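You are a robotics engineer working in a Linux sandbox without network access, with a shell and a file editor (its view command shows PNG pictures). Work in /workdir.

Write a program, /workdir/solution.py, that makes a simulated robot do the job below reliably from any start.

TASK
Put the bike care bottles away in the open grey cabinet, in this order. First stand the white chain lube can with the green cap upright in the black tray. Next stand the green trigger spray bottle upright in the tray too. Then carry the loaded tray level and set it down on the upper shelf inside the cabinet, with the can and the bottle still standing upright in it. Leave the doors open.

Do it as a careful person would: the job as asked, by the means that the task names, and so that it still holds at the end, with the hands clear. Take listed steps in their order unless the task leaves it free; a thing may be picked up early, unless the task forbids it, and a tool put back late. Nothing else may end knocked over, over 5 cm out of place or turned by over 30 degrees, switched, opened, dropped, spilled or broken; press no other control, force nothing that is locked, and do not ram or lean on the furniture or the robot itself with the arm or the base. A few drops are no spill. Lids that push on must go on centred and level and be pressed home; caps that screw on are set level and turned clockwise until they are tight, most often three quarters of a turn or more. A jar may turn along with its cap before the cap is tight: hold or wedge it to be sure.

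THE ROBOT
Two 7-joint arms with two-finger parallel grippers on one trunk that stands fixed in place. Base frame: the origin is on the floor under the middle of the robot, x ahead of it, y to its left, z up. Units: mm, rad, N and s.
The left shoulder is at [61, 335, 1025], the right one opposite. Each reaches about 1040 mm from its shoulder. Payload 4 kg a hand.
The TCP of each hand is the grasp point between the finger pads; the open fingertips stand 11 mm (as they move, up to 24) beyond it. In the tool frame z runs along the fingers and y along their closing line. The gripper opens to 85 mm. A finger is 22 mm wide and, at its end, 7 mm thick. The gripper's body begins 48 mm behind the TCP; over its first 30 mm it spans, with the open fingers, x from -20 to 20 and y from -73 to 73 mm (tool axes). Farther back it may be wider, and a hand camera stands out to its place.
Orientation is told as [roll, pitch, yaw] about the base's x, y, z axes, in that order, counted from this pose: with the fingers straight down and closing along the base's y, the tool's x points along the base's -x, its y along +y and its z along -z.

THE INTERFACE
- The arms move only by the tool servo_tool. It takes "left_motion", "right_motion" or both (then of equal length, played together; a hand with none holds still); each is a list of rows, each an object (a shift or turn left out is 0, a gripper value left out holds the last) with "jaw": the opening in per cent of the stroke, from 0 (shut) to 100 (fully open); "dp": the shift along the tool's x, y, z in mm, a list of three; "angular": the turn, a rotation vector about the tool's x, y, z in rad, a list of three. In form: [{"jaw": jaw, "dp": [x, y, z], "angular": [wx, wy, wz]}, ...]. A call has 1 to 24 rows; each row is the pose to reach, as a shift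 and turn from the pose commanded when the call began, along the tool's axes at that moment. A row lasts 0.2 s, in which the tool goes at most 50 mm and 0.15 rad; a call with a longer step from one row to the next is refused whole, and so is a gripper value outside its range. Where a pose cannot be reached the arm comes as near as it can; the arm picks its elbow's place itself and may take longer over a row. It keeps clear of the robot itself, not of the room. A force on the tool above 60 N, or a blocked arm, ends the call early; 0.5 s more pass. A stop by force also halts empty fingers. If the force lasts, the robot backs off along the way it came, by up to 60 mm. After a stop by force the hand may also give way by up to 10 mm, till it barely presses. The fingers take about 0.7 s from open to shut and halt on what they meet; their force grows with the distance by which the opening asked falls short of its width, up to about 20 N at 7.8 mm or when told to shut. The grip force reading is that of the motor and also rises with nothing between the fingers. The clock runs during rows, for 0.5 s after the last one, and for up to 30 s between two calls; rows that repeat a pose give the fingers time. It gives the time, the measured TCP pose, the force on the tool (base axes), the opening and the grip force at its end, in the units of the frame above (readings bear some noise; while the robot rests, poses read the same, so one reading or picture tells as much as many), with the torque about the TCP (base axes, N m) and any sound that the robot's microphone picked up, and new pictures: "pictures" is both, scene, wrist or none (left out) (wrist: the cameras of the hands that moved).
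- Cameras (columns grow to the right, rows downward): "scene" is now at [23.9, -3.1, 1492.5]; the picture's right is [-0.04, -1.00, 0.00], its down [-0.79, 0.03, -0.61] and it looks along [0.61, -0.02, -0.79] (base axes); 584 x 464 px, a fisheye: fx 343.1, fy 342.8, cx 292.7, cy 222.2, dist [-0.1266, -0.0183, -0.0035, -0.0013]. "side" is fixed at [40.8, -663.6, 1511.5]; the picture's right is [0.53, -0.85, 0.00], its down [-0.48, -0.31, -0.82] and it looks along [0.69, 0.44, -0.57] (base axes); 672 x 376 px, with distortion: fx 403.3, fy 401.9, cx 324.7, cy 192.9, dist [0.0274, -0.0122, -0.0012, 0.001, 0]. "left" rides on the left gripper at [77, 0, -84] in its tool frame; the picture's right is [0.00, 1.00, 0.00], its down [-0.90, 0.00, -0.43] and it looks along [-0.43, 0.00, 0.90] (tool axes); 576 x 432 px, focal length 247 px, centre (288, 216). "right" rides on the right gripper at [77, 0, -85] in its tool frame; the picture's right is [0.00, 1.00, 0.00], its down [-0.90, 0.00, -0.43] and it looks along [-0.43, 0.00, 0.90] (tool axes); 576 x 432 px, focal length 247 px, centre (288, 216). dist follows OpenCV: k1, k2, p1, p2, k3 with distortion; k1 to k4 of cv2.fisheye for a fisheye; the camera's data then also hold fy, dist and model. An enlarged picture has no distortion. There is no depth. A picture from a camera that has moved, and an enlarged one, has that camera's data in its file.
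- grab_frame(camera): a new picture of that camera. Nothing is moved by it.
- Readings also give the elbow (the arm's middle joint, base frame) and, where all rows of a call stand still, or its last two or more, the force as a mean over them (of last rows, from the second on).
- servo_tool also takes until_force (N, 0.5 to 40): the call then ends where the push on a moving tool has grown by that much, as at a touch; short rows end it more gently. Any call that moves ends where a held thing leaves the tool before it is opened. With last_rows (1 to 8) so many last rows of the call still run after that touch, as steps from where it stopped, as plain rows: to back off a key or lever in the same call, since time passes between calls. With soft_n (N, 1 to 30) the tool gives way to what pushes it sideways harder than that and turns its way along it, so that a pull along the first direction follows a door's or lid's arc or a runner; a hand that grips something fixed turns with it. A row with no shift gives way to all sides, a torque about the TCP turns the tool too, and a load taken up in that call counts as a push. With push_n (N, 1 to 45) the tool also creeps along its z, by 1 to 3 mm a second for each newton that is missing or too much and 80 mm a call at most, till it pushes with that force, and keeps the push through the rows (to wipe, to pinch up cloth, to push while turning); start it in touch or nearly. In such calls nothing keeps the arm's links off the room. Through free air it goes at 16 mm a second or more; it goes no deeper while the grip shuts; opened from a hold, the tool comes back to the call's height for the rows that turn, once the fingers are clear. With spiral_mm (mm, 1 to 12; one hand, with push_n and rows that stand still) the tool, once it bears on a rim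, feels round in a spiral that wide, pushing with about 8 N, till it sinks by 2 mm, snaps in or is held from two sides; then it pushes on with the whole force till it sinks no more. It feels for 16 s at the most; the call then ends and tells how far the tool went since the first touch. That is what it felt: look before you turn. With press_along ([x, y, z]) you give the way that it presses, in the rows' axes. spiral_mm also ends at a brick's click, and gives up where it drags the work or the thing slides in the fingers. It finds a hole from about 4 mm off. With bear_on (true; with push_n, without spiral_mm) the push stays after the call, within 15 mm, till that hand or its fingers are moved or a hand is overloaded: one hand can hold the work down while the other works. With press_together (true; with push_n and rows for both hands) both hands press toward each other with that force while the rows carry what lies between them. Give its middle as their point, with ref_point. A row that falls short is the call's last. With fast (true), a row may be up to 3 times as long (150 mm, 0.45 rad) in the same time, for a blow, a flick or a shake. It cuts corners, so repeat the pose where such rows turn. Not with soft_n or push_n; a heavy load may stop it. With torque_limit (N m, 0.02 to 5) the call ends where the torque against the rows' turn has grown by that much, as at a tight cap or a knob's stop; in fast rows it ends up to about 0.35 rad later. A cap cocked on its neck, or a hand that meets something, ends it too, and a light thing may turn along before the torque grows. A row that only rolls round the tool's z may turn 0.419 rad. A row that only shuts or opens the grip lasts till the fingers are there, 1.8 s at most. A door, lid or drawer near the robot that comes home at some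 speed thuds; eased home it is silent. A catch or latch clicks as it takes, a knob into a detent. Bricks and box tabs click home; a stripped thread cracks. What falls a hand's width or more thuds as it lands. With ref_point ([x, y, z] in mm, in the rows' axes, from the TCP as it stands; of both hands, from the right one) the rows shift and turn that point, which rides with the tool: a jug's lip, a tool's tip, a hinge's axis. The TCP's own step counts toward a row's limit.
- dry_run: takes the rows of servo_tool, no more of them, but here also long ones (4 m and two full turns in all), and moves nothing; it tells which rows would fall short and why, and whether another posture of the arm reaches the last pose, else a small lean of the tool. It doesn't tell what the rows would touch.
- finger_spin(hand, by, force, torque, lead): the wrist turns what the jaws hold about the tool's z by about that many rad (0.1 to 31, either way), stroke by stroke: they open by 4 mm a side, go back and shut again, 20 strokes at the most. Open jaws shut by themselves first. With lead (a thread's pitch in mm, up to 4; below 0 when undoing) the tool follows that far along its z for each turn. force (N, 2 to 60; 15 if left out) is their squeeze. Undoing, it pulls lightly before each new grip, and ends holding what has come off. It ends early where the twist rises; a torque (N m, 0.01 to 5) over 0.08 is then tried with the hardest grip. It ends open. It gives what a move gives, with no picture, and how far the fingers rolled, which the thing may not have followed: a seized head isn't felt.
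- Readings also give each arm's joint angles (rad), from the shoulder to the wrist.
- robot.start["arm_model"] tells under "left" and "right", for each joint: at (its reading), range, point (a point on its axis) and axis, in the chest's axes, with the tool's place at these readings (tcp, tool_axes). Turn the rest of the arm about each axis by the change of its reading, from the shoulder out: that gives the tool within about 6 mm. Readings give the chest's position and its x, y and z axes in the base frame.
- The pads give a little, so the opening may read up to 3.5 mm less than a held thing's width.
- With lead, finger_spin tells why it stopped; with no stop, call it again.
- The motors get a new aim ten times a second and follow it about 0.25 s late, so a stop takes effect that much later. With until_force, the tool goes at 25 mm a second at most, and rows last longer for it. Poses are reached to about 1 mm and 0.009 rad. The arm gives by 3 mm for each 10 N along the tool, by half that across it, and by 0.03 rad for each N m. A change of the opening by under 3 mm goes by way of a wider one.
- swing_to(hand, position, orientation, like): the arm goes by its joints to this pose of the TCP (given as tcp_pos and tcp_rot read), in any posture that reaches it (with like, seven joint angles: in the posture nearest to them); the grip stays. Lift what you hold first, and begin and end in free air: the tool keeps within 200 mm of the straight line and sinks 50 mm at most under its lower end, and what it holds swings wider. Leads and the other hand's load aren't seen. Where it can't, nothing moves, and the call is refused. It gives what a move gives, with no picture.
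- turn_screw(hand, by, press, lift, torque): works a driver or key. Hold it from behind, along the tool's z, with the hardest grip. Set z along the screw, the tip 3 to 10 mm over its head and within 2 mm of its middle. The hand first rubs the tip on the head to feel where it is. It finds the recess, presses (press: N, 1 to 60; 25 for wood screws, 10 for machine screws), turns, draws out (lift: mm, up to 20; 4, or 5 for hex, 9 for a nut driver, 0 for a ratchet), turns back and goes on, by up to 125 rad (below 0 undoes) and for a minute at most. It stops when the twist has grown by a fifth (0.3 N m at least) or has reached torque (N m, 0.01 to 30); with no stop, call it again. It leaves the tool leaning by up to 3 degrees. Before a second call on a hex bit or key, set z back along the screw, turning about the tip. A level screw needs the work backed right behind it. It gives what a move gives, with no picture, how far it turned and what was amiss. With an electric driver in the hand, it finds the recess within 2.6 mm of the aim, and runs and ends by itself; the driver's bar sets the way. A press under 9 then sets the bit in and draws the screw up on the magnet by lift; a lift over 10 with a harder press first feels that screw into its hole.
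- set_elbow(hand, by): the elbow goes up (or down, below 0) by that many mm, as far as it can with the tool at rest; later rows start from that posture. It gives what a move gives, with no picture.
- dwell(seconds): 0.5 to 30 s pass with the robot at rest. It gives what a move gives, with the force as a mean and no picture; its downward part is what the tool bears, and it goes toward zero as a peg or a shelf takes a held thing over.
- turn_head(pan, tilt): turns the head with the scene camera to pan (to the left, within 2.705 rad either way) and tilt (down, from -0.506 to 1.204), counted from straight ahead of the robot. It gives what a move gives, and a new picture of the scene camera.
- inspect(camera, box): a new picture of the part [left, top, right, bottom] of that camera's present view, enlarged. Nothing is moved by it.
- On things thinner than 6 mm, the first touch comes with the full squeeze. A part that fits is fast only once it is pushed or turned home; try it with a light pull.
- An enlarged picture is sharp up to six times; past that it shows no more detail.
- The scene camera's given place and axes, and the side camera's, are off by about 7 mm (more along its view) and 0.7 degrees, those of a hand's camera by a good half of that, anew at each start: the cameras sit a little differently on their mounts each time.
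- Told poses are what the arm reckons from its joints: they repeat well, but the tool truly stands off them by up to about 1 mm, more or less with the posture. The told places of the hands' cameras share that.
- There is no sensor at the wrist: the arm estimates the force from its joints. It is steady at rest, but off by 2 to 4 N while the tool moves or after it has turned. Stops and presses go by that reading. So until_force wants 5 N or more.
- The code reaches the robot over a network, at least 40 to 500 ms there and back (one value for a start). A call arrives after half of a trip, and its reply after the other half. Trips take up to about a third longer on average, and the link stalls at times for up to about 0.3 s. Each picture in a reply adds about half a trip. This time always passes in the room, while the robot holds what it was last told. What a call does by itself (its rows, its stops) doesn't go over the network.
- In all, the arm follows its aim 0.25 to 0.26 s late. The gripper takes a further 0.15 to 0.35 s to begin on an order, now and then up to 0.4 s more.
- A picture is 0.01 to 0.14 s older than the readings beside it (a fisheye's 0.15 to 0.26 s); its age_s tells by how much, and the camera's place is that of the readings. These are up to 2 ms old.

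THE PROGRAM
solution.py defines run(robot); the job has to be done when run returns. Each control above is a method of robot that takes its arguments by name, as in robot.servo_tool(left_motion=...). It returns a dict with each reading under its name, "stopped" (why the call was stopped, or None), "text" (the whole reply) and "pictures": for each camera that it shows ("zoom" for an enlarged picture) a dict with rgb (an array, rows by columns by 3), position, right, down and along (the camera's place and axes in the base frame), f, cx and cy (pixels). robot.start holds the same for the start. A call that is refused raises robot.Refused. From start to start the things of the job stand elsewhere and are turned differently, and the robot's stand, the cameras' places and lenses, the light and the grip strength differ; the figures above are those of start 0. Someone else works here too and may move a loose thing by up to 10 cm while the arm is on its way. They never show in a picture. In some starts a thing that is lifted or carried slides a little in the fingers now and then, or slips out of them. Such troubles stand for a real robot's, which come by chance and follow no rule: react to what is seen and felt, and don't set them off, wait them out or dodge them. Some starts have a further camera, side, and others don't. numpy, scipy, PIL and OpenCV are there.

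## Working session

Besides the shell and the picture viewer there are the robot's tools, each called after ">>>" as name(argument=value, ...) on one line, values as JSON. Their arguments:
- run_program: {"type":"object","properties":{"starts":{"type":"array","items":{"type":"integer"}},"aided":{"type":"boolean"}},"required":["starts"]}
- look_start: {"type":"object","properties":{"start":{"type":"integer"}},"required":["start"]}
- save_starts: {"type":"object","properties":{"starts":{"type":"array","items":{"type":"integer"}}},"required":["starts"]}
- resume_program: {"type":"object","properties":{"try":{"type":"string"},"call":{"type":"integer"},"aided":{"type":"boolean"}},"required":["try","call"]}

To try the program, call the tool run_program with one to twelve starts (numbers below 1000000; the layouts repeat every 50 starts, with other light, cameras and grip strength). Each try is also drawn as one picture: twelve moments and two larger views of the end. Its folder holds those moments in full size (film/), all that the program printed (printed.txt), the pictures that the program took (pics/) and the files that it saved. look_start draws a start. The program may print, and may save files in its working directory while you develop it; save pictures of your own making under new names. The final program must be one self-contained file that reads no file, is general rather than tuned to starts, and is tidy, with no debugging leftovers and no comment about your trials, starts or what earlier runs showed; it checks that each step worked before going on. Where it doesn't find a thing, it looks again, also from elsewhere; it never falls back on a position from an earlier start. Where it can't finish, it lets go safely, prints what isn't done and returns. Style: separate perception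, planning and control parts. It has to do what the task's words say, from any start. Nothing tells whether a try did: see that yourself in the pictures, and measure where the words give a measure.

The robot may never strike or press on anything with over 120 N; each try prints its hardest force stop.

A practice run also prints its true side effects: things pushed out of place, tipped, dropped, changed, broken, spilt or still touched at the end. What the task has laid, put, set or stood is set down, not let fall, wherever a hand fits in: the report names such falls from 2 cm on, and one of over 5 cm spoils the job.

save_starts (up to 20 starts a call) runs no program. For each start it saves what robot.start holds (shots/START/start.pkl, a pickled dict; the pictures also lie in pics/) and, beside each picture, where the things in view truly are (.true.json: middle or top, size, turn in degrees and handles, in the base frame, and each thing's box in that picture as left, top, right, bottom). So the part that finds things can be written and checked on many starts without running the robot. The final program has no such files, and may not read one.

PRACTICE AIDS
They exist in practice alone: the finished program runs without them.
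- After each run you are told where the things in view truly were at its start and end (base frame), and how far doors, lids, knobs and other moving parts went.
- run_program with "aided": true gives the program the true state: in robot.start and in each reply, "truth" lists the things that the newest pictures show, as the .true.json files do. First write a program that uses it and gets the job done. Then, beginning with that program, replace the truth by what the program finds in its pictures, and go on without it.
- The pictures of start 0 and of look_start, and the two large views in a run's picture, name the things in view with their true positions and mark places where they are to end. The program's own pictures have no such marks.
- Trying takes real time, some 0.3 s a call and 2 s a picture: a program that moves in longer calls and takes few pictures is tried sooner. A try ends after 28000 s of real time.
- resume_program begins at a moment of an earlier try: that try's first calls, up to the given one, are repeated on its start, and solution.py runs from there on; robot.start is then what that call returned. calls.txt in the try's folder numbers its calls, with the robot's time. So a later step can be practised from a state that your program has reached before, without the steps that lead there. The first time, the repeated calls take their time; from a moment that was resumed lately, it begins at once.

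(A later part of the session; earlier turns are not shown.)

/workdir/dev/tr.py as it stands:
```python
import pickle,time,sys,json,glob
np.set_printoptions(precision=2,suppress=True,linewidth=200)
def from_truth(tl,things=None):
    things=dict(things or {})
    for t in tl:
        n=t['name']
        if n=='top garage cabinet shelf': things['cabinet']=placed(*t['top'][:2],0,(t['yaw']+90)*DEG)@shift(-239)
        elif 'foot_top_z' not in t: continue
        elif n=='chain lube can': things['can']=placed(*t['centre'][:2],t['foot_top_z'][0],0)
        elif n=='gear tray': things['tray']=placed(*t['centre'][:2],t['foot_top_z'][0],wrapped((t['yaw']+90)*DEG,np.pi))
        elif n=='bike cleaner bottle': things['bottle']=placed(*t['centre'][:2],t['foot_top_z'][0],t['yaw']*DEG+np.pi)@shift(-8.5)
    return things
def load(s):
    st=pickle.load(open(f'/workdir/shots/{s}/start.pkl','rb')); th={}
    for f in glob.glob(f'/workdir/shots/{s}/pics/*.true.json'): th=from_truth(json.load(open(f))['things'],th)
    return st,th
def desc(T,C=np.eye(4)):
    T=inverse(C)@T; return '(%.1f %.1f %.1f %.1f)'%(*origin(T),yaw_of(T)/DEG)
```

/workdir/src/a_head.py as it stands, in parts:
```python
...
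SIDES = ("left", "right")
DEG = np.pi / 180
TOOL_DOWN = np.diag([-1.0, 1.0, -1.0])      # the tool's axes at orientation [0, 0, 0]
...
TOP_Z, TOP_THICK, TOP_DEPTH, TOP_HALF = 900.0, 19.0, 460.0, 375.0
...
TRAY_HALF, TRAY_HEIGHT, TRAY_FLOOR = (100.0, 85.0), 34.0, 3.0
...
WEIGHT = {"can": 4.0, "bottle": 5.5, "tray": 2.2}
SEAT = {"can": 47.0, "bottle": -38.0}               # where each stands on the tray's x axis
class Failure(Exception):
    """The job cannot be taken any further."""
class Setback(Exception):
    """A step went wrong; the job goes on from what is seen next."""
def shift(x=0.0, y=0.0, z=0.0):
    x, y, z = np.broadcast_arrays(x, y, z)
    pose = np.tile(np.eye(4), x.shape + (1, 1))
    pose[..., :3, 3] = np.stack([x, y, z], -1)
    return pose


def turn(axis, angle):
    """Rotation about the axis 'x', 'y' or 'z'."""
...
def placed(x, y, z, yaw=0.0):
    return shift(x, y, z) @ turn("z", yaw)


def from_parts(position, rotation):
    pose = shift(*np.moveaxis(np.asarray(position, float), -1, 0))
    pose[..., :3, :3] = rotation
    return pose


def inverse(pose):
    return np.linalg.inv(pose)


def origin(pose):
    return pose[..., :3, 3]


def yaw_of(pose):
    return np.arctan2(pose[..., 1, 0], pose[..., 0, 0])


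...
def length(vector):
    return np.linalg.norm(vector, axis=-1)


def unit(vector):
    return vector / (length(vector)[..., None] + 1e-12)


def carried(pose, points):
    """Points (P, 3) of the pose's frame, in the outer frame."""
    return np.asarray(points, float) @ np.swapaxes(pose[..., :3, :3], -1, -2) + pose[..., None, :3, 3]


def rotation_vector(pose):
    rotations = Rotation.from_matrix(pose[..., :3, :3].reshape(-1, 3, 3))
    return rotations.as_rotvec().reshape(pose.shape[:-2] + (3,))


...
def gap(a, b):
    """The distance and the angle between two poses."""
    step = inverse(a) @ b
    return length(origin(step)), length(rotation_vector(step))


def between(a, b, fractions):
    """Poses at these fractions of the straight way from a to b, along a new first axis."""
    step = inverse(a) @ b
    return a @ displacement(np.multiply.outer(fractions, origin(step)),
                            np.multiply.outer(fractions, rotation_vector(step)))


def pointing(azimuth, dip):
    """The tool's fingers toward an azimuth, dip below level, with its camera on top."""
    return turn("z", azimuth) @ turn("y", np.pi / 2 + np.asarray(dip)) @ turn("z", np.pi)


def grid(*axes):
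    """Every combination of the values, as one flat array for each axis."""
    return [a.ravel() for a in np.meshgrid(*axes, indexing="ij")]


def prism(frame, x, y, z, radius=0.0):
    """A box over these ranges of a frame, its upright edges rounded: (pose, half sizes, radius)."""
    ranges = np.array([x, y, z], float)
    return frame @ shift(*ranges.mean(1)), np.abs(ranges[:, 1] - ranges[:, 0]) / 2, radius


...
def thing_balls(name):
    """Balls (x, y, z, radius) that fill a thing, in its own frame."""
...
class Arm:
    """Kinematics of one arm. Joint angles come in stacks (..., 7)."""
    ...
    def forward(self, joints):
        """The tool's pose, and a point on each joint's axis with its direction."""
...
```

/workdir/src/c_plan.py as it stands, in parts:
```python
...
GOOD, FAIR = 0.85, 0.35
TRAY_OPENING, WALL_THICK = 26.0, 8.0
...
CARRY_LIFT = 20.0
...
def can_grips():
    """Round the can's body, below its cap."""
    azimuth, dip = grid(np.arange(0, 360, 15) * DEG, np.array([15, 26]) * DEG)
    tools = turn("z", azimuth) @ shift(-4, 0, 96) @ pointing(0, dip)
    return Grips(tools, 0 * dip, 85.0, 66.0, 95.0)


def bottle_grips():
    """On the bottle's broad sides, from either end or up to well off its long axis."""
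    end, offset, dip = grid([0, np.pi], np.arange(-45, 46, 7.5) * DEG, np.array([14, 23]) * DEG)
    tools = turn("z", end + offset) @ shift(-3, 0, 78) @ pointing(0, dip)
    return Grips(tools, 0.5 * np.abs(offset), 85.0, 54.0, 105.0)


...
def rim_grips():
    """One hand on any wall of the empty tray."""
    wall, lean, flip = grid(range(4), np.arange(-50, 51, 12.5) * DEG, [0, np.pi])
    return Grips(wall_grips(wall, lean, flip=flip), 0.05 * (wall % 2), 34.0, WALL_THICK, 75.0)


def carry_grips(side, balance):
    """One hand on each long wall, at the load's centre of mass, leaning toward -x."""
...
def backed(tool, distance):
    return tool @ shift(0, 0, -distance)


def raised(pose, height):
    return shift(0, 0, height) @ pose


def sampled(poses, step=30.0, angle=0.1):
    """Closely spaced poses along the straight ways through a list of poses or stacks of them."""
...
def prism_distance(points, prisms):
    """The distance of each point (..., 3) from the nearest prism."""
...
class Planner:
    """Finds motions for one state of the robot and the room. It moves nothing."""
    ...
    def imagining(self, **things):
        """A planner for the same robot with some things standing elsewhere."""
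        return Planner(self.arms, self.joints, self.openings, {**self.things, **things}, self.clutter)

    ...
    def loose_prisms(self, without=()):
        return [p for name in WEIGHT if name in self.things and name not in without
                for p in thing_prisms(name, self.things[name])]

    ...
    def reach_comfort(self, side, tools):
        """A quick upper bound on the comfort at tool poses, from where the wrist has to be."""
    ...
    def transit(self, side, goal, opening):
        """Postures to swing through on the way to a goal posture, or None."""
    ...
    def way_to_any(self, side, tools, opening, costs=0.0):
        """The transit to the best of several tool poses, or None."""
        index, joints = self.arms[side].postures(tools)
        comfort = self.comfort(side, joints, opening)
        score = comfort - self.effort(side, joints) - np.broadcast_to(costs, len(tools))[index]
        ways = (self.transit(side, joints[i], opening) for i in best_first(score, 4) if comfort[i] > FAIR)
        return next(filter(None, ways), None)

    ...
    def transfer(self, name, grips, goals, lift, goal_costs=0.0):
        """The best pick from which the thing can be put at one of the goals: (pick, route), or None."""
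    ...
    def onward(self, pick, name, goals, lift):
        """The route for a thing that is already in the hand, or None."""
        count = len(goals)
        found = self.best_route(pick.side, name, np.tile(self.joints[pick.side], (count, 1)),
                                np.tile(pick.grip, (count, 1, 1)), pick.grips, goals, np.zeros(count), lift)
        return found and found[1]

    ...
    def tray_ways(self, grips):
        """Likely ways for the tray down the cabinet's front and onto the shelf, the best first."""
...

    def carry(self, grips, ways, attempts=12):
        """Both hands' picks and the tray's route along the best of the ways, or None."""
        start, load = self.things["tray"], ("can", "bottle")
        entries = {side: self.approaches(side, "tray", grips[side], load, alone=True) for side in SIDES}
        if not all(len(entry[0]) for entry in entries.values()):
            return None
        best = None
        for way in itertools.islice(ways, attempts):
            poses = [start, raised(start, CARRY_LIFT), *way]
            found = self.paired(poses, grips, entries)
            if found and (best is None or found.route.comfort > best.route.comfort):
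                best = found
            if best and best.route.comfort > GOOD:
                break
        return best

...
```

```bash
cd /workdir; cat > src/d_control.py <<'EOF'
# ======================================================================================
# Control
# ======================================================================================

BRISK, STEADY, GENTLE, CREEP = 40.0, 24.0, 12.0, 2.5        # mm in one row of the servo
TURN_PER_MM, MAX_ROWS, STROKE = 0.0035, 24, 85.0
TOUCH_FORCE = 6.0


def eased(count):
    """Fractions of a move for this many rows, which begin and end slowly."""
    row = np.arange(count)
    speed = np.minimum(np.minimum(row + 1, count - row) / 3, 1)
    return np.cumsum(speed) / speed.sum()


class Driver:
    """Moves the robot and keeps its latest readings."""

    def __init__(self, robot):
        self.robot = robot
        self.readings = dict(robot.start)
        self.arms = {side: Arm(robot.start, side) for side in SIDES}

    def call(self, control, **arguments):
        reply = getattr(self.robot, control)(**arguments)
        self.readings.update(reply)
        return reply

    def pose(self, side):
        rotation = Rotation.from_euler("xyz", self.readings[f"{side}_tcp_rot"]).as_matrix()
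        return from_parts(self.readings[f"{side}_tcp_pos"], rotation @ TOOL_DOWN)

    def joints(self, side):
        return np.array(self.readings[f"{side}_joint angles"])

    def opening(self, side):
        return float(np.clip(self.readings[f"{side}_grip_width"], 0, STROKE))

    def loads(self, sides):
        """The downward force on each of these hands, at rest."""
        self.call("dwell", seconds=0.6)
        return np.array([-self.readings[f"{side}_contact_force"][2] for side in sides])

    def set_jaws(self, openings):
        """Open or shut the hands; an opening of 0 grips with the full force."""
        self.call("servo_tool", **{f"{side}_motion": [{"jaw": min(100 * opening / STROKE, 100.0)}]
                                   for side, opening in openings.items()})

    def rows(self, side, poses):
        steps = inverse(self.pose(side)) @ poses
        return [{"dp": move.tolist(), "angular": spin.tolist()}
                for move, spin in zip(origin(steps), rotation_vector(steps))]

    def glide(self, paths, pace, until_force=None):
        """Servo the hands together through their tool poses. Tells whether a force stopped them."""
        poses = np.stack([[self.pose(side), *path] for side, path in paths.items()], 1)
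        distance, spin = gap(poses[:-1], poses[1:])
        marks = np.append(0, np.cumsum(np.maximum(distance, spin / TURN_PER_MM).max(1) / pace + 1e-6))
        calls = int(np.ceil(marks[-1] / (MAX_ROWS - 2)))
        share = marks[-1] / calls
        guard = {"until_force": until_force} if until_force else {}
        for done in range(calls):
            places = np.interp((done + eased(int(np.ceil(share)) + 2)) * share, marks, np.arange(len(marks)))
            pieces = np.minimum(places.astype(int), len(marks) - 2)
            stops = np.array([between(poses[i], poses[i + 1], place - i) for i, place in zip(pieces, places)])
            motions = {f"{side}_motion": self.rows(side, stops[:, k]) for k, side in enumerate(paths)}
            stopped = self.call("servo_tool", **motions, **guard)["stopped"]
            if stopped and until_force:
                return True
            missed = max(gap(self.pose(side), stops[-1, k])[0] for k, side in enumerate(paths))
            if stopped or missed > 12:
                raise Setback(f"a move ended {missed:.0f} mm short ({stopped})")
        return False

    def swing(self, side, postures):
        """Go by the joints through these postures, in pieces along which the tool stays near a line."""
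        arm = self.arms[side]
        pending = list(postures)
        while pending:
            start, goal = self.joints(side), pending[0]
            tools = arm.forward(np.linspace(start, goal, 12))[0]
            bow = origin(tools) - np.linspace(origin(tools[0]), origin(tools[-1]), 12)
            if length(bow).max() < 70 and bow[:, 2].min() > -20 and self.swing_once(side, tools[-1], goal):
                pending.pop(0)
            elif length(goal - start) > 0.3 and len(pending) < 12:
                pending.insert(0, (start + goal) / 2)
            else:
                raise Setback("the arm finds no way to swing")

    def swing_once(self, side, tool, joints):
        orientation = Rotation.from_matrix(tool[:3, :3] @ TOOL_DOWN).as_euler("xyz")
        try:
            reply = self.call("swing_to", hand=side, position=origin(tool).tolist(),
                              orientation=orientation.tolist(), like=joints.tolist())
        except self.robot.Refused:
            return False
        if reply["stopped"] or length(self.joints(side) - joints) > 0.5:
            raise Setback(f"a swing went astray ({reply['stopped']})")
        return True
EOF
python3 - <<'EOF'
p='/workdir/src/c_plan.py'; s=open(p).read()
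s=s.replace("def carry(self, grips, ways, attempts=12):","def carry(self, grips, ways, attempts=24):")
s+='''
    # ---- where the hands wait, and where the tray is loaded

    def way_to_lookout(self, side):
        """The transit to a place beside the head, from which the hand's camera sees the top."""
        sign = 1 if side == "left" else -1
        out, bearing, height = grid([380, 440, 500], np.arange(25, 71, 15) * DEG, [1230, 1310, 1390])
        middle = origin(self.cabinet @ shift(200, 0, TOP_Z))
        ahead = np.arctan2(middle[1], middle[0])
        places = origin(turn("z", ahead + sign * bearing) @ shift(out + 120 * np.sin(bearing), 0, height))
        view = unit(middle - places)
        tools = from_parts(places, pointing(np.arctan2(view[:, 1], view[:, 0]), -np.arcsin(view[:, 2]) - 0.2)[:, :3, :3])
        return self.way_to_any(side, tools, STROKE, 0.6 * np.abs(bearing - 55 * DEG))

    def loading_places(self):
        """Tray poses near the front of the top, the most promising first, and no two much alike."""
        x, y, yaw = grid(np.arange(105, 266, 20), np.arange(-160, 241, 20), np.arange(-30, 46, 15) * DEG)
        places = np.concatenate([self.things["tray"][None], self.cabinet @ placed(x, y, TOP_Z, yaw)])
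        local = inverse(self.cabinet) @ places
        balls = thing_balls("tray")
        room = (prism_distance(carried(places, balls[:, :3]), self.loose_prisms(["tray"])) - balls[:, 3]).min(-1)
        distance, spin = gap(self.things["tray"], places)
        reach = np.min([self.reach_comfort(side, raised(places, CARRY_LIFT)[:, None] @ carry_grips(side, 0.0).tools[2:6])
                        for side in SIDES], (0, 2))
        score = (np.minimum(room / 70, reach) - 0.25 * np.abs(yaw_of(local)) - origin(local)[:, 0] / 1000
                 - np.abs(origin(local)[:, 1] - 50) / 1200 - distance / 4000 - 0.03 * spin)
        score[0] += 0.35
        usable = (room > 25) & (reach > FAIR)
        while usable.any():
            place = places[np.where(usable, score, -np.inf).argmax()]
            distance, spin = gap(place, places)
            usable &= distance + 150 * spin > 55
            yield place


def seats(name, tray):
    """The poses in which a thing may stand in its half of the tray."""
    turns = np.arange(0, 360, 15 if name == "can" else 180) * DEG
    return tray @ placed(SEAT[name], 0, TRAY_FLOOR, turns)
'''
open(p,'w').write(s)
EOF
cat > dev/truthsight.py <<'EOF'
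class Sight:
    def __init__(self,driver):
        self.driver=driver; self.things=from_truth(driver.robot.start['truth']); C=self.things['cabinet']
        self.clutter=[prism(C@shift(288,-100),(-48,48),(-48,48),(482,530),48),prism(C@shift(240,130),(-58,58),(-70,70),(482,600),58)]
    def look(self,tag=''):
        r=self.driver.call('grab_frame',camera='scene'); old=self.things
        self.things=from_truth(r['truth'],old); C=self.things['cabinet']
        tl={t['name']:t.get('tilt') for t in r['truth'] if t.get('tilt')}
        print('  look',tag,'t=%.0f'%self.driver.readings['t'],{n:desc(self.things[n],C) for n in WEIGHT if gap(old[n],self.things[n])[0]>0.9 or gap(old[n],self.things[n])[1]>0.03},tl)
EOF
cat > dev/job1.py <<'EOF'
GRIPS={'can':can_grips(),'bottle':bottle_grips(),'tray':rim_grips()}
class Job:
    def __init__(self,robot):
        self.driver=Driver(robot); self.sight=Sight(self.driver)
    def planner(self):
        d=self.driver
        return Planner(d.arms,{s:d.joints(s) for s in SIDES},{s:d.opening(s) for s in SIDES},dict(self.sight.things),self.sight.clutter)
    def park(self,side):
        way=self.planner().way_to_lookout(side)
        if way is None: raise Failure('no lookout')
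        self.driver.swing(side,way)
    def move(self,name,goals_of,lift):
        d,S=self.driver,self.sight; grips=GRIPS[name]
        while True:
            t=time.time(); plan=self.planner().transfer(name,grips,goals_of(),lift)
            if not plan: raise Failure('no transfer '+name)
            pick,route=plan; side=pick.side; was=S.things[name]
            way=self.planner().transit(side,pick.joints,85.)
            print(name,side,'comfort %.2f'%route.comfort,'z',(inverse(was)@was@pick.grip)[:3,2],'plan %.1fs'%(time.time()-t),'stops',way and len(way))
            d.swing(side,way); d.set_jaws({side:grips.opening}); S.look('standoff')
            if gap(was,S.things[name])[0]<10: break
        tool=S.things[name]@pick.grip
        d.glide({side:[backed(tool,grips.standoff),backed(tool,45)]},STEADY); S.look('near')
        d.glide({side:[tool]},GENTLE); S.look('in')
        d.set_jaws({side:0}); w0=d.opening(side); S.look('shut')
        hold=inverse(S.things[name])@d.pose(side); pick=pick._replace(grip=hold)
        r=self.planner().onward(pick,name,goals_of(),lift) or route
        f0=d.loads([side])
        d.glide({side:[r.poses[1]@hold]},GENTLE); print('  lifted w',w0,d.opening(side),'load',d.loads([side])-f0); S.look('lifted'); print('  inhand',desc(inverse(hold@inverse(d.pose(side))),np.eye(4)),desc(d.pose(side)@inverse(hold),S.things[name]))
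        d.glide({side:sampled(r.poses[1:-1])[1:]@hold},STEADY); S.look('hover'); print('  inhand',desc(d.pose(side)@inverse(hold),S.things[name]),d.opening(side))
        hit=d.glide({side:[raised(r.poses[-1],-10)@hold]},CREEP,TOUCH_FORCE)
        print('  down',hit,desc(d.pose(side)@inverse(hold),r.poses[-1]),d.readings[side+'_contact_force']); S.look('down')
        d.set_jaws({side:grips.opening}); d.glide({side:[backed(d.pose(side),grips.standoff)]},STEADY); S.look('left')
        self.park(side)
    def do(self):
        d,S=self.driver,self.sight
        C=S.things['cabinet']; print({n:desc(S.things[n],C) for n in WEIGHT})
        for s in SIDES: self.park(s)
        d.call('turn_head',pan=-0.15,tilt=0.8); S.look('parked')
        place=next(self.planner().loading_places())
        print('place',desc(place,C))
        if gap(place,S.things['tray'])[0]>1:
            self.move('tray',lambda:place@turn('z',np.array([0,np.pi])),10.)
        for n in ('can','bottle'): self.move(n,lambda:seats(n,S.things['tray']),52.)
        T=S.things['tray']; print({n:desc(S.things[n],T) for n in WEIGHT})
        bal=sum(WEIGHT[n]*origin(inverse(T)@S.things[n])[0] for n in WEIGHT)/sum(WEIGHT.values())
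        g={s:carry_grips(s,bal) for s in SIDES}; P=self.planner(); t=time.time()
        c=P.carry(g,iter(P.tray_ways(g))); print('carry %.2f'%c.route.comfort,'%.1fs'%(time.time()-t),[desc(x,C) for x in c.route.poses[2::2]],[c.picks[s].grip[0,2].round(2) for s in SIDES])
        for s in SIDES:
            d.set_jaws({s:TRAY_OPENING}); d.swing(s,self.planner().transit(s,c.picks[s].joints,TRAY_OPENING))
        S.look('standoff'); T=S.things['tray']
        d.glide({s:[backed(T@c.picks[s].grip,65),T@c.picks[s].grip] for s in SIDES},GENTLE); S.look('in')
        d.set_jaws({s:0 for s in SIDES}); S.look('shut'); f0=d.loads(SIDES)
        holds={s:inverse(T)@d.pose(s) for s in SIDES}
        def st(): print('   w',[d.opening(s) for s in SIDES],'F',[d.readings[s+'_contact_force'] for s in SIDES],[desc(d.pose(s)@inverse(holds[s]),S.things['tray']) for s in SIDES],'el',[d.readings[s+'_elbow'] for s in SIDES])
        st(); poses=c.route.poses
        for k in range(1,len(poses)-1):
            d.glide({s:sampled(poses[k-1:k+1])[1:]@holds[s] for s in SIDES},GENTLE if k==1 else STEADY); S.look('carry%d'%k); d.loads(SIDES); st()
        print(d.glide({s:[raised(poses[-1],-10)@holds[s]] for s in SIDES},CREEP,TOUCH_FORCE)); S.look('down'); d.loads(SIDES); st()
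        d.set_jaws({s:TRAY_OPENING for s in SIDES}); d.glide({s:[backed(d.pose(s),65)] for s in SIDES},GENTLE); S.look('end')
def run(robot):
    Job(robot).do()
EOF
cat > build.sh <<'EOF'
#!/bin/bash
# usage: build.sh out parts...
out=$1; shift; : > $out; first=1
for f in "$@"; do [ $first = 1 ] || printf '\n\n' >> $out; first=0; cat $f >> $out; done
EOF
chmod +x build.sh; ./build.sh solution.py src/a_head.py src/c_plan.py src/d_control.py dev/tr.py dev/truthsight.py dev/job1.py
cat > /tmp/m4.py <<'EOF'
exec(open('solution.py').read())
for s in map(int,sys.argv[1:]):
    st,th=load(s); arms={h:Arm(st,h) for h in SIDES}; C=th['cabinet']
    J={h:np.array(st[h+'_joint angles']) for h in SIDES}
    P=Planner(arms,J,{h:85. for h in SIDES},th,[])
    print(s,{n:desc(th[n],C) for n in WEIGHT})
    for h in SIDES:
        t=time.time(); w=P.way_to_lookout(h); print(' look',h,w and len(w),w and origin(arms[h].forward(w[-1])[0]),w and w[-1],'%.1f'%(time.time()-t)); J[h]=w[-1]
    place=next(P.loading_places()); print(' place',desc(place,C))
    def tr(P,n,goals,lift):
        t=time.time(); r=P.transfer(n,GRIPS[n],goals,lift); t1=time.time()
        w=r and P.transit(r[0].side,r[0].joints,85.)
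        print(' ',n,r and (r[0].side,round(r[1].comfort,2),r[0].grip[:3,2]),w and len(w),'%.1f %.1f'%(t1-t,time.time()-t1)); return r
    tr(P,'tray',place@turn('z',np.array([0,np.pi])),10.); P=P.imagining(tray=place)
    tr(P,'can',seats('can',place),52.); P=P.imagining(can=seats('can',place)[0])
    tr(P,'bottle',seats('bottle',place),52.)
EOF
python3 /tmp/m4.py 0 1 2 3
```

```text
0 {'can': '(313.0 99.0 900.0 0.0)', 'bottle': '(328.6 -281.2 900.0 8.0)', 'tray': '(99.0 -28.0 900.0 20.0)'}
 look left 1 [ 417.38  428.67 1230.  ] [-1.64  0.41 -0.85  1.63 -0.92  1.67  1.94] 0.0
 look right 2 [ 260.06 -538.82 1230.  ] [-2.44  0.6  -1.32  1.65 -0.67  1.69  1.82] 0.2
 place (99.0 -28.0 900.0 20.0)
  tray ('right', np.float64(1.0), array([ 0.77,  0.1 , -0.63])) 1 0.5 0.0
  can ('left', np.float64(1.0), array([ 0.45, -0.78, -0.44])) 2 0.6 0.1
  bottle ('right', np.float64(1.0), array([ 0.8 ,  0.46, -0.39])) 1 0.3 0.0
1 {'can': '(120.0 311.0 900.0 0.0)', 'bottle': '(227.5 -197.2 900.0 122.0)', 'tray': '(179.0 87.0 900.0 -58.0)'}
 look left 1 [ 417.38  428.67 1310.  ] [-1.66  0.34 -0.92  1.37 -0.92  1.79  1.66] 0.0
 look right 1 [ 260.06 -538.82 1230.  ] [-2.44  0.6  -1.32  1.65 -0.67  1.69  1.82] 0.0
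 place (105.0 60.0 900.0 0.0)
  tray ('left', np.float64(1.0), array([ 0.77,  0.1 , -0.63])) 1 0.7 0.0
  can ('left', np.float64(1.0), array([ 0.23, -0.87, -0.44])) 1 0.6 0.0
  bottle ('left', np.float64(1.0), array([-0.89, -0.24, -0.39])) 2 0.6 0.1
2 {'can': '(124.0 253.0 900.0 0.0)', 'bottle': '(109.8 -84.3 900.0 157.0)', 'tray': '(317.0 178.0 900.0 -20.0)'}
 look left 1 [ 417.38  428.67 1310.  ] [-1.66  0.34 -0.92  1.37 -0.92  1.79  1.67] 0.0
 look right 1 [ 260.06 -538.82 1230.  ] [-2.44  0.6  -1.32  1.65 -0.67  1.69  1.82] 0.0
 place (265.0 80.0 900.0 0.0)
  tray ('right', np.float64(0.47), array([ 0.14,  0.42, -0.9 ])) 2 0.4 0.1
  can ('left', np.float64(1.0), array([ 0.45, -0.78, -0.44])) 1 0.7 0.0
  bottle ('left', np.float64(1.0), array([-0.92,  0.  , -0.39])) 2 0.4 0.1
3 {'can': '(261.0 283.0 900.0 0.0)', 'bottle': '(342.1 -216.0 900.0 -55.0)', 'tray': '(233.0 36.0 900.0 37.0)'}
 look left 1 [ 417.38  428.67 1310.  ] [-1.66  0.34 -0.92  1.37 -0.92  1.79  1.67] 0.0
 look right 1 [ 260.06 -538.82 1230.  ] [-2.44  0.6  -1.32  1.65 -0.67  1.69  1.82] 0.0
 place (105.0 40.0 900.0 0.0)
  tray ('right', np.float64(1.0), array([ 0.77,  0.1 , -0.63])) 1 0.5 0.0
  can ('left', np.float64(1.0), array([ 0.64, -0.64, -0.44])) 1 0.6 0.0
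  bottle ('right', np.float64(0.92), array([ 0.65,  0.65, -0.39])) 1 0.2 0.0
```

>>> run_program(starts=[3], aided=true)

```text
start 3: the program crashed; ended at 149 s after 83 calls; force stops 0; side effects: gear tray tipped; gear tray on the floor; picture: runs/008_start3/film.png
truly, at the start (base frame, mm): chain lube can middle [799.0, 163.0, 981.0], turned -65.0 degrees; gear tray top [771.0, -84.0, 903.0], turned -53.0 degrees; bike cleaner bottle middle [885.0, -343.0, 1012.0], turned 125.0 degrees; gear tray middle [771.0, -84.0, 917.0], turned -53.0 degrees; top garage cabinet shelf top [777.0, -120.0, 482.0], turned -90.0 degrees
truly, at the end (base frame, mm): chain lube can middle [688.0, -80.0, 981.0], turned -67.0 degrees; gear tray top [364.0, -75.0, 31.0], turned -87.0 degrees; bike cleaner bottle middle [564.0, -144.0, 1012.0], turned 157.0 degrees; gear tray middle [364.0, -75.0, 17.0], turned -87.0 degrees; top garage cabinet shelf top [777.0, -120.0, 482.0], turned -90.0 degrees; lid middle [790.0, 550.0, 1220.0], turned -90.0 degrees; grease remover jug middle [790.0, 550.0, 1094.0], turned -90.0 degrees
truly, parts that move: bike cleaner bottle trigger turns from 0 (shut) to 20 (open) degrees: -0 at the start, -0 to -0 on the way, -0 at the end

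  lifted w 4.0 4.0 load [0.7]
  look lifted t=47 {'tray': '(161.0 59.0 910.0 37.0)'} {'gear tray': 2}
  inhand (698.4 -60.7 910.0 37.2) (-0.3 0.6 0.0 0.2)
  look hover t=50 {'tray': '(105.0 40.0 909.0 0.0)'} {'gear tray': 2}
  inhand (0.2 -0.3 0.2 -0.1) 4.0
  down True (0.3 0.3 0.3 -0.0) [-1.1, -0.4, 0.1]
  look down t=52 {'tray': '(105.0 40.0 900.0 0.0)'} {'gear tray': 2}
  look left t=56 {} {}
can left comfort 1.00 z [ 0.64 -0.64 -0.44] plan 0.9s stops 1
  look standoff t=73 {} {}
  look near t=74 {} {}
  look in t=77 {} {}
  look shut t=78 {} {}
  lifted w 65.7 66.0 load [2.7]
  look lifted t=84 {'can': '(260.0 284.0 900.0 0.0)'} {'chain lube can': 1, 'lid': 1}
  inhand (799.4 163.5 952.6 0.3) (1.4 -0.5 52.6 0.3)
  look hover t=88 {'can': '(151.0 40.0 903.0 0.0)', 'tray': '(52.0 -40.0 900.0 -28.0)'} {}
  inhand (0.6 0.0 51.6 -0.0) 66.0
  down True (-0.7 -0.2 49.1 -0.1) [0.3, 1.2, -0.1]
  look down t=90 {'can': '(151.0 40.0 900.0 0.0)', 'tray': '(51.0 -41.0 900.0 -29.0)'} {}
  look left t=93 {'can': '(150.0 40.0 900.0 0.0)'} {}
bottle right comfort 0.69 z [ 0.85  0.35 -0.39] plan 0.3s stops 2
  look standoff t=113 {'bottle': '(345.2 -216.0 900.0 -56.0)'} {}
  look near t=115 {} {}
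  look in t=117 {} {}
  look shut t=119 {} {}
  lifted w 59.1 38.3 load [-1.9]
  look lifted t=124 {'bottle': '(345.4 -215.6 900.0 -49.0)'} {}
  inhand (883.2 -336.8 953.0 -55.7) (0.8 -1.0 53.0 -6.7)
  look hover t=129 {'bottle': '(18.2 -20.7 901.0 -23.0)', 'tray': '(-174.0 45.0 0.0 3.0)'} {'gear tray': 180}
  inhand (-0.3 -0.9 53.3 -6.0) 38.0
  down True (0.6 1.3 49.9 -0.2) [0.2, -1.5, -0.1]
  look down t=131 {'bottle': '(18.2 -20.7 900.0 -23.0)'} {'gear tray': 180}
  look left t=135 {} {'gear tray': 180}
{'can': '(323.3 -21.9 900.0 -3.0)', 'bottle': '(188.5 -75.6 900.0 -26.0)', 'tray': '(0.0 0.0 0.0 0.0)'}
Traceback (most recent call last):
  File "solution.py", line 926, in run
    Job(robot).do()
    ~~~~~~~~~~~~~^^
  File "solution.py", line 912, in do
    c=P.carry(g,iter(P.tray_ways(g))); print('carry %.2f'%c.route.comfort,'%.1fs'%(time.time()-t),[desc(x,C) for x in c.route.poses[2::2]],[c.picks[s].grip[0,2].round(2) for s in SIDES])
                                                          ^^^^^^^
AttributeError: 'NoneType' object has no attribute 'route'
```

```bash
cd /workdir; head -30 runs/008_start3/printed.txt; sed -n 28,60p runs/008_start3/calls.txt | cut -c1-260; ls runs/008_start3/pics | grep png | tr '\n' ' '
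```

```text
{'can': '(261.0 283.0 900.0 0.0)', 'bottle': '(342.1 -216.0 900.0 -55.0)', 'tray': '(233.0 36.0 900.0 37.0)'}
  look parked t=24 {} {}
place (105.0 40.0 900.0 0.0)
tray right comfort 1.00 z [ 0.77  0.1  -0.63] plan 0.8s stops 1
  look standoff t=34 {'tray': '(163.0 55.0 900.0 37.0)'} {}
tray right comfort 1.00 z [ 0.77  0.1  -0.63] plan 0.8s stops 1
  look standoff t=38 {} {}
  look near t=39 {} {}
  look in t=41 {} {}
  look shut t=43 {'tray': '(161.0 59.0 900.0 37.0)'} {'gear tray': 2}
  lifted w 4.0 4.0 load [0.7]
  look lifted t=47 {'tray': '(161.0 59.0 910.0 37.0)'} {'gear tray': 2}
  inhand (698.4 -60.7 910.0 37.2) (-0.3 0.6 0.0 0.2)
  look hover t=50 {'tray': '(105.0 40.0 909.0 0.0)'} {'gear tray': 2}
  inhand (0.2 -0.3 0.2 -0.1) 4.0
  down True (0.3 0.3 0.3 -0.0) [-1.1, -0.4, 0.1]
  look down t=52 {'tray': '(105.0 40.0 900.0 0.0)'} {'gear tray': 2}
  look left t=56 {} {}
can left comfort 1.00 z [ 0.64 -0.64 -0.44] plan 0.9s stops 1
  look standoff t=73 {} {}
  look near t=74 {} {}
  look in t=77 {} {}
  look shut t=78 {} {}
  lifted w 65.7 66.0 load [2.7]
  look lifted t=84 {'can': '(260.0 284.0 900.0 0.0)'} {'chain lube can': 1, 'lid': 1}
  inhand (799.4 163.5 952.6 0.3) (1.4 -0.5 52.6 0.3)
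  look hover t=88 {'can': '(151.0 40.0 903.0 0.0)', 'tray': '(52.0 -40.0 900.0 -28.0)'} {}
  inhand (0.6 0.0 51.6 -0.0) 66.0
  down True (-0.7 -0.2 49.1 -0.1) [0.3, 1.2, -0.1]
  look down t=90 {'can': '(151.0 40.0 900.0 0.0)', 'tray': '(51.0 -41.0 900.0 -29.0)'} {}
28 52.6 s grab_frame
29 54.3 s servo_tool
30 56.1 s servo_tool
31 56.2 s grab_frame
32 58.9 s swing_to
33 61.4 s swing_to
34 65.8 s swing_to
35 71.8 s swing_to
36 72.6 s servo_tool
37 72.8 s grab_frame
38 74.5 s servo_tool
39 74.7 s grab_frame
40 76.6 s servo_tool
41 76.7 s grab_frame
42 78.5 s servo_tool
43 78.6 s grab_frame
44 80.0 s dwell
45 82.8 s servo_tool
46 84.1 s dwell
47 84.2 s grab_frame
48 87.7 s servo_tool
49 87.9 s grab_frame
50 89.7 s servo_tool
51 89.8 s grab_frame
52 91.1 s servo_tool
53 92.9 s servo_tool
54 93.1 s grab_frame
55 96.3 s swing_to
56 99.5 s swing_to
57 103.2 s swing_to
58 106.5 s swing_to
59 111.1 s swing_to
60 112.7 s servo_tool
000_left.png 000_right.png 000_scene.png 000_side.png 009_scene.png 010_scene.png 015_scene.png 018_scene.png 020_scene.png 022_scene.png 024_scene.png 028_scene.png 030_scene.png 032_scene.png 035_scene.png 043_scene.png 045_scene.png 047_scene.png 049_scene.png 054_scene.png 056_scene.png 058_scene.png 061_scene.png 071_scene.png 073_scene.png 075_scene.png 077_scene.png 081_scene.png 083_scene.png 085_scene.png 088_scene.png 
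```

View /workdir/runs/008_start3/film.png

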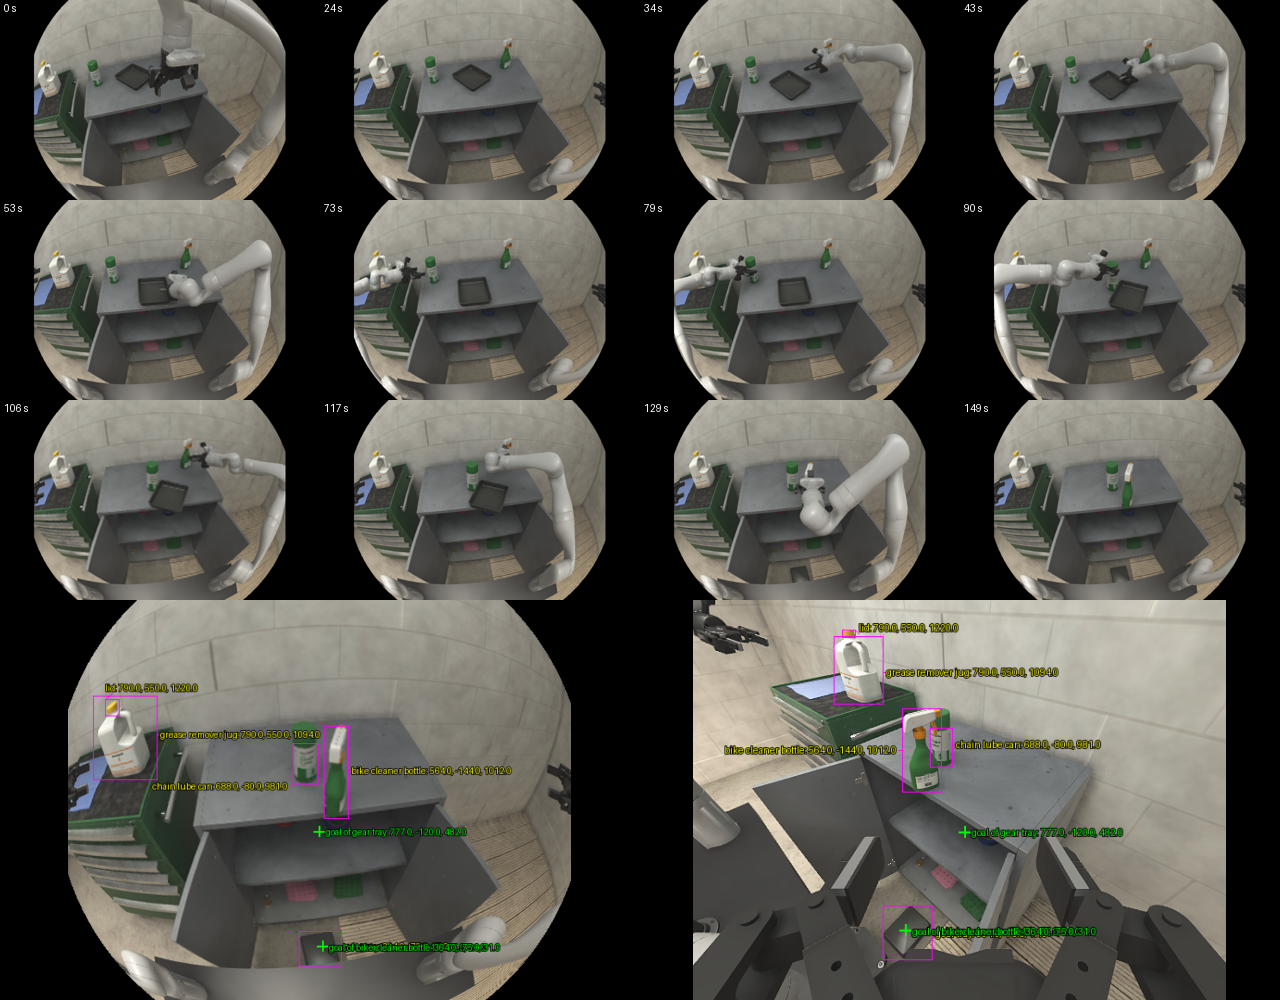

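```bash
cd /workdir; cat > dev/e4.py <<'EOF'
def run(robot):
    robot.start.setdefault('arm_model',None)
    class D(Driver):
        def __init__(s,robot): s.robot=robot; s.readings=dict(robot.start)
    d=D(robot); side='left'
    def show(tag):
        d.call('dwell',seconds=0.5); r=d.call('grab_frame',camera='scene'); th=from_truth(r['truth'])
        R=d.readings; print(tag,'t',R['t'],'z',R[side+'_tcp_pos'][2],'can',desc(th['can']),'w',R[side+'_grip_width'],'ff',R[side+'_finger_force'],'F',R[side+'_contact_force'],'T',R[side+'_torque'])
    show('0')
    for k in range(8):
        d.glide({side:[raised(d.pose(side),7)]},GENTLE); show(k); 
    print(d.readings['text'])
EOF
./build.sh solution.py src/a_head.py src/c_plan.py src/d_control.py dev/tr.py dev/e4.py
```

```text
(no output)
```

>>> resume_program(try="008_start3", call=44, aided=true)

```text
start 3: the program ran to its end; ended at 103 s after 26 calls; force stops 0; side effects: lubricant can is still touched; lubricant can/cap is still touched; picture: runs/009_start3/film.png
truly, at the start (base frame, mm): chain lube can middle [799.0, 163.0, 981.0], turned -65.0 degrees; gear tray top [771.0, -84.0, 903.0], turned -53.0 degrees; bike cleaner bottle middle [885.0, -343.0, 1012.0], turned 125.0 degrees; gear tray middle [771.0, -84.0, 917.0], turned -53.0 degrees; top garage cabinet shelf top [777.0, -120.0, 482.0], turned -90.0 degrees
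truly, at the end (base frame, mm): chain lube can middle [799.0, 163.0, 1006.0], turned -67.0 degrees; gear tray top [643.0, -80.0, 903.0], turned -90.0 degrees; bike cleaner bottle middle [885.0, -343.0, 1012.0], turned 125.0 degrees; gear tray middle [643.0, -80.0, 917.0], turned -90.0 degrees; top garage cabinet shelf top [777.0, -120.0, 482.0], turned -90.0 degrees; lid middle [799.0, 163.0, 1078.0], turned -67.0 degrees; grease remover jug middle [790.0, 550.0, 1094.0], turned -90.0 degrees; lid middle [790.0, 550.0, 1220.0], turned -90.0 degrees
truly, parts that move: bike cleaner bottle trigger turns from 0 (shut) to 20 (open) degrees: -0 at the start, -0 to -0 on the way, -0 at the end
0 t 81.1 z 995.6 can (799.0 163.0 900.0 0.0) w 65.7 ff 32.4 F [2.3, 2.1, 1.8] T [0.02, 0.48, 0.17]
0 t 83.7 z 1002.4 can (799.0 163.0 907.0 0.0) w 65.7 ff 32.8 F [1.5, 1.8, -1.9] T [-0.02, 0.45, 0.12]
1 t 86.2 z 1010.9 can (799.0 163.0 900.0 0.0) w 65.7 ff 32.3 F [2.4, 2.1, 0.5] T [-0.02, 0.37, -0.09]
2 t 88.8 z 1017.0 can (799.0 163.0 906.0 0.0) w 65.7 ff 32.7 F [2.2, 1.4, -1.7] T [0.16, 0.62, 0.2]
3 t 92.3 z 1026.4 can (799.0 162.0 900.0 0.0) w 65.7 ff 32.0 F [4.1, 0.7, 3.7] T [-0.15, 0.54, 0.06]
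4 t 94.9 z 1030.5 can (799.0 163.0 904.0 0.0) w 65.7 ff 32.2 F [2.0, 2.7, -3.0] T [-0.05, 0.46, -0.02]
5 t 97.5 z 1038.3 can (800.0 163.0 912.0 0.0) w 65.7 ff 32.1 F [2.4, 3.0, -2.2] T [-0.16, 0.46, -0.11]
6 t 100.1 z 1045.1 can (800.0 163.0 919.0 0.0) w 65.7 ff 32.5 F [1.7, 2.5, -2.1] T [0.03, 0.46, -0.13]
7 t 102.7 z 1051.8 can (799.0 163.0 925.0 0.0) w 65.7 ff 32.2 F [2.2, 1.7, -2.3] T [0.14, 0.47, 0.0]
taken
```

```bash
cd /workdir; cat > dev/e4.py <<'EOF'
def run(robot):
    class D(Driver):
        def __init__(s,robot): s.robot=robot; s.readings=dict(robot.start)
    d=D(robot); side='left'
    def show(tag):
        r=d.call('grab_frame',camera='left'); th=from_truth(r['truth']); tl=[t.get('tilt') for t in r['truth'] if 'can' in t['name']]
        R=d.readings; print(tag,'t',R['t'],'z',R[side+'_tcp_pos'][2],'can',desc(th['can']),tl,'grip at %.0f'%(R[side+'_tcp_pos'][2]-th['can'][2,3]),'w',R[side+'_grip_width'],'ff',R[side+'_finger_force'],'F',R[side+'_contact_force'])
    show('0')
    p=d.pose(side)
    r=d.call('servo_tool',left_motion=d.rows(side,raised(p,np.array([15,45,75,90.]))))
    print(r['text'][:300])
    for k in range(14):
        show(k)
        if k>4: d.call('dwell',seconds=0.5 if k<9 else 2)
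EOF
./build.sh solution.py src/a_head.py src/c_plan.py src/d_control.py dev/tr.py dev/e4.py
```

```text
(no output)
```

>>> resume_program(try="008_start3", call=44, aided=true)

```text
start 3: the program ran to its end; ended at 102 s after 25 calls; force stops 0; side effects: lubricant can is still touched; picture: runs/010_start3/film.png
truly, at the start (base frame, mm): chain lube can middle [799.0, 163.0, 981.0], turned -65.0 degrees; gear tray top [771.0, -84.0, 903.0], turned -53.0 degrees; bike cleaner bottle middle [885.0, -343.0, 1012.0], turned 125.0 degrees; gear tray middle [771.0, -84.0, 917.0], turned -53.0 degrees; top garage cabinet shelf top [777.0, -120.0, 482.0], turned -90.0 degrees
truly, at the end (base frame, mm): chain lube can middle [799.0, 163.0, 1071.0], turned -65.0 degrees; gear tray top [643.0, -80.0, 903.0], turned -90.0 degrees; bike cleaner bottle middle [885.0, -343.0, 1012.0], turned 125.0 degrees; gear tray middle [643.0, -80.0, 917.0], turned -90.0 degrees; top garage cabinet shelf top [777.0, -120.0, 482.0], turned -90.0 degrees; lid middle [799.0, 163.0, 1143.0], turned -65.0 degrees; grease remover jug middle [790.0, 550.0, 1094.0], turned -90.0 degrees; lid middle [790.0, 550.0, 1220.0], turned -90.0 degrees
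0 t 80.0 z 995.6 can (799.0 163.0 900.0 0.0) [0] grip at 96 w 65.7 ff 32.8 F [2.6, 2.0, 1.7]
t: 81.6
left_tcp_pos: [796.0, 165.5, 1086.5]
left_tcp_rot: [-0.005, 1.106, 2.344]
left_contact_force: [2.3, 2.6, -1.9]
left_torque: [0.02, 0.34, -0.06]
left_grip_width: 65.7
left_finger_force: 32.7
left_joint angles: [-0.447, 0.78, -0.742, 1.33, -0.675, 0.447, 1.393]
left_elbow: [321.0, 463.1, 1327.
0 t 81.6 z 1086.5 can (799.0 163.0 991.0 0.0) [0] grip at 96 w 65.7 ff 32.7 F [2.3, 2.6, -1.9]
1 t 81.6 z 1086.5 can (799.0 163.0 990.0 0.0) [0] grip at 96 w 65.7 ff 32.7 F [2.3, 2.6, -1.9]
2 t 81.6 z 1086.5 can (799.0 163.0 990.0 0.0) [0] grip at 96 w 65.7 ff 32.7 F [2.3, 2.6, -1.9]
3 t 81.6 z 1086.5 can (799.0 163.0 990.0 0.0) [0] grip at 96 w 65.7 ff 32.7 F [2.3, 2.6, -1.9]
4 t 81.6 z 1086.5 can (799.0 163.0 990.0 0.0) [0] grip at 96 w 65.7 ff 32.7 F [2.3, 2.6, -1.9]
5 t 81.6 z 1086.5 can (799.0 163.0 990.0 0.0) [0] grip at 96 w 65.7 ff 32.7 F [2.3, 2.6, -1.9]
6 t 84.0 z 1086.0 can (799.0 163.0 990.0 0.0) [0] grip at 96 w 65.7 ff 32.2 F [2.6, 2.2, -0.9]
7 t 85.3 z 1086.0 can (799.0 163.0 990.0 0.0) [0] grip at 96 w 65.7 ff 32.3 F [2.9, 2.0, -1.4]
8 t 86.6 z 1086.0 can (799.0 163.0 990.0 0.0) [0] grip at 96 w 65.7 ff 32.7 F [2.5, 1.8, -1.3]
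9 t 88.0 z 1086.0 can (799.0 163.0 990.0 0.0) [0] grip at 96 w 65.7 ff 31.8 F [2.5, 1.5, -0.9]
10 t 90.8 z 1086.0 can (799.0 163.0 990.0 0.0) [0] grip at 96 w 65.7 ff 32.5 F [3.3, 2.0, -1.3]
11 t 93.7 z 1086.0 can (799.0 163.0 990.0 0.0) [0] grip at 96 w 65.7 ff 32.6 F [2.4, 2.1, -1.1]
12 t 96.5 z 1086.0 can (799.0 163.0 990.0 0.0) [0] grip at 96 w 65.7 ff 32.6 F [2.3, 2.1, -1.5]
13 t 99.3 z 1086.0 can (799.0 163.0 990.0 0.0) [0] grip at 96 w 65.7 ff 32.6 F [1.7, 3.0, -1.7]
```

```bash
cd /workdir; python3 - <<'EOF'
p='dev/job1.py'; s=open(p).read()
a=s.index("        tool=S.things[name]@pick.grip"); b=s.index("        hit=d.glide")
s=s[:a]+'''        tool=S.things[name]@pick.grip
        d.glide({side:[backed(tool,grips.standoff),backed(tool,45)]},STEADY); S.look('near')
        for attempt in range(5):
            tool=S.things[name]@pick.grip
            d.glide({side:[tool]},GENTLE)
            d.set_jaws({side:0}); w0=d.opening(side); S.look('shut')
            hold=inverse(S.things[name])@d.pose(side)
            r=self.planner().onward(pick._replace(grip=hold),name,goals_of(),lift) or route
            f0=d.loads([side])
            d.glide({side:[r.poses[1]@hold]},GENTLE); print('  lifted w',w0,d.opening(side),'load',d.loads([side])-f0); S.look('lifted')
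            e=origin(d.pose(side)@inverse(hold))-origin(S.things[name]); print('  SLID',e)
            if e[2]<8: break
            d.glide({side:[raised(d.pose(side),900-S.things[name][2,3]-5)]},CREEP,TOUCH_FORCE); d.set_jaws({side:grips.opening}); S.look('regrip')
        else: raise Failure('slides')
        d.glide({side:sampled(r.poses[1:-1])[1:]@hold},STEADY); S.look('hover'); print('  SLID',origin(d.pose(side)@inverse(hold))-origin(S.things[name]),d.opening(side))
'''+s[b:]
open(p,'w').write(s)
p='dev/truthsight.py'; s=open(p).read()
s=s.replace("        print('  look'","        if tl or any(gap(old[n],self.things[n])[0]>0.9 for n in WEIGHT): print('  look'")
open(p,'w').write(s)
EOF
./build.sh solution.py src/a_head.py src/c_plan.py src/d_control.py dev/tr.py dev/truthsight.py dev/job1.py
```

```text
(no output)
```

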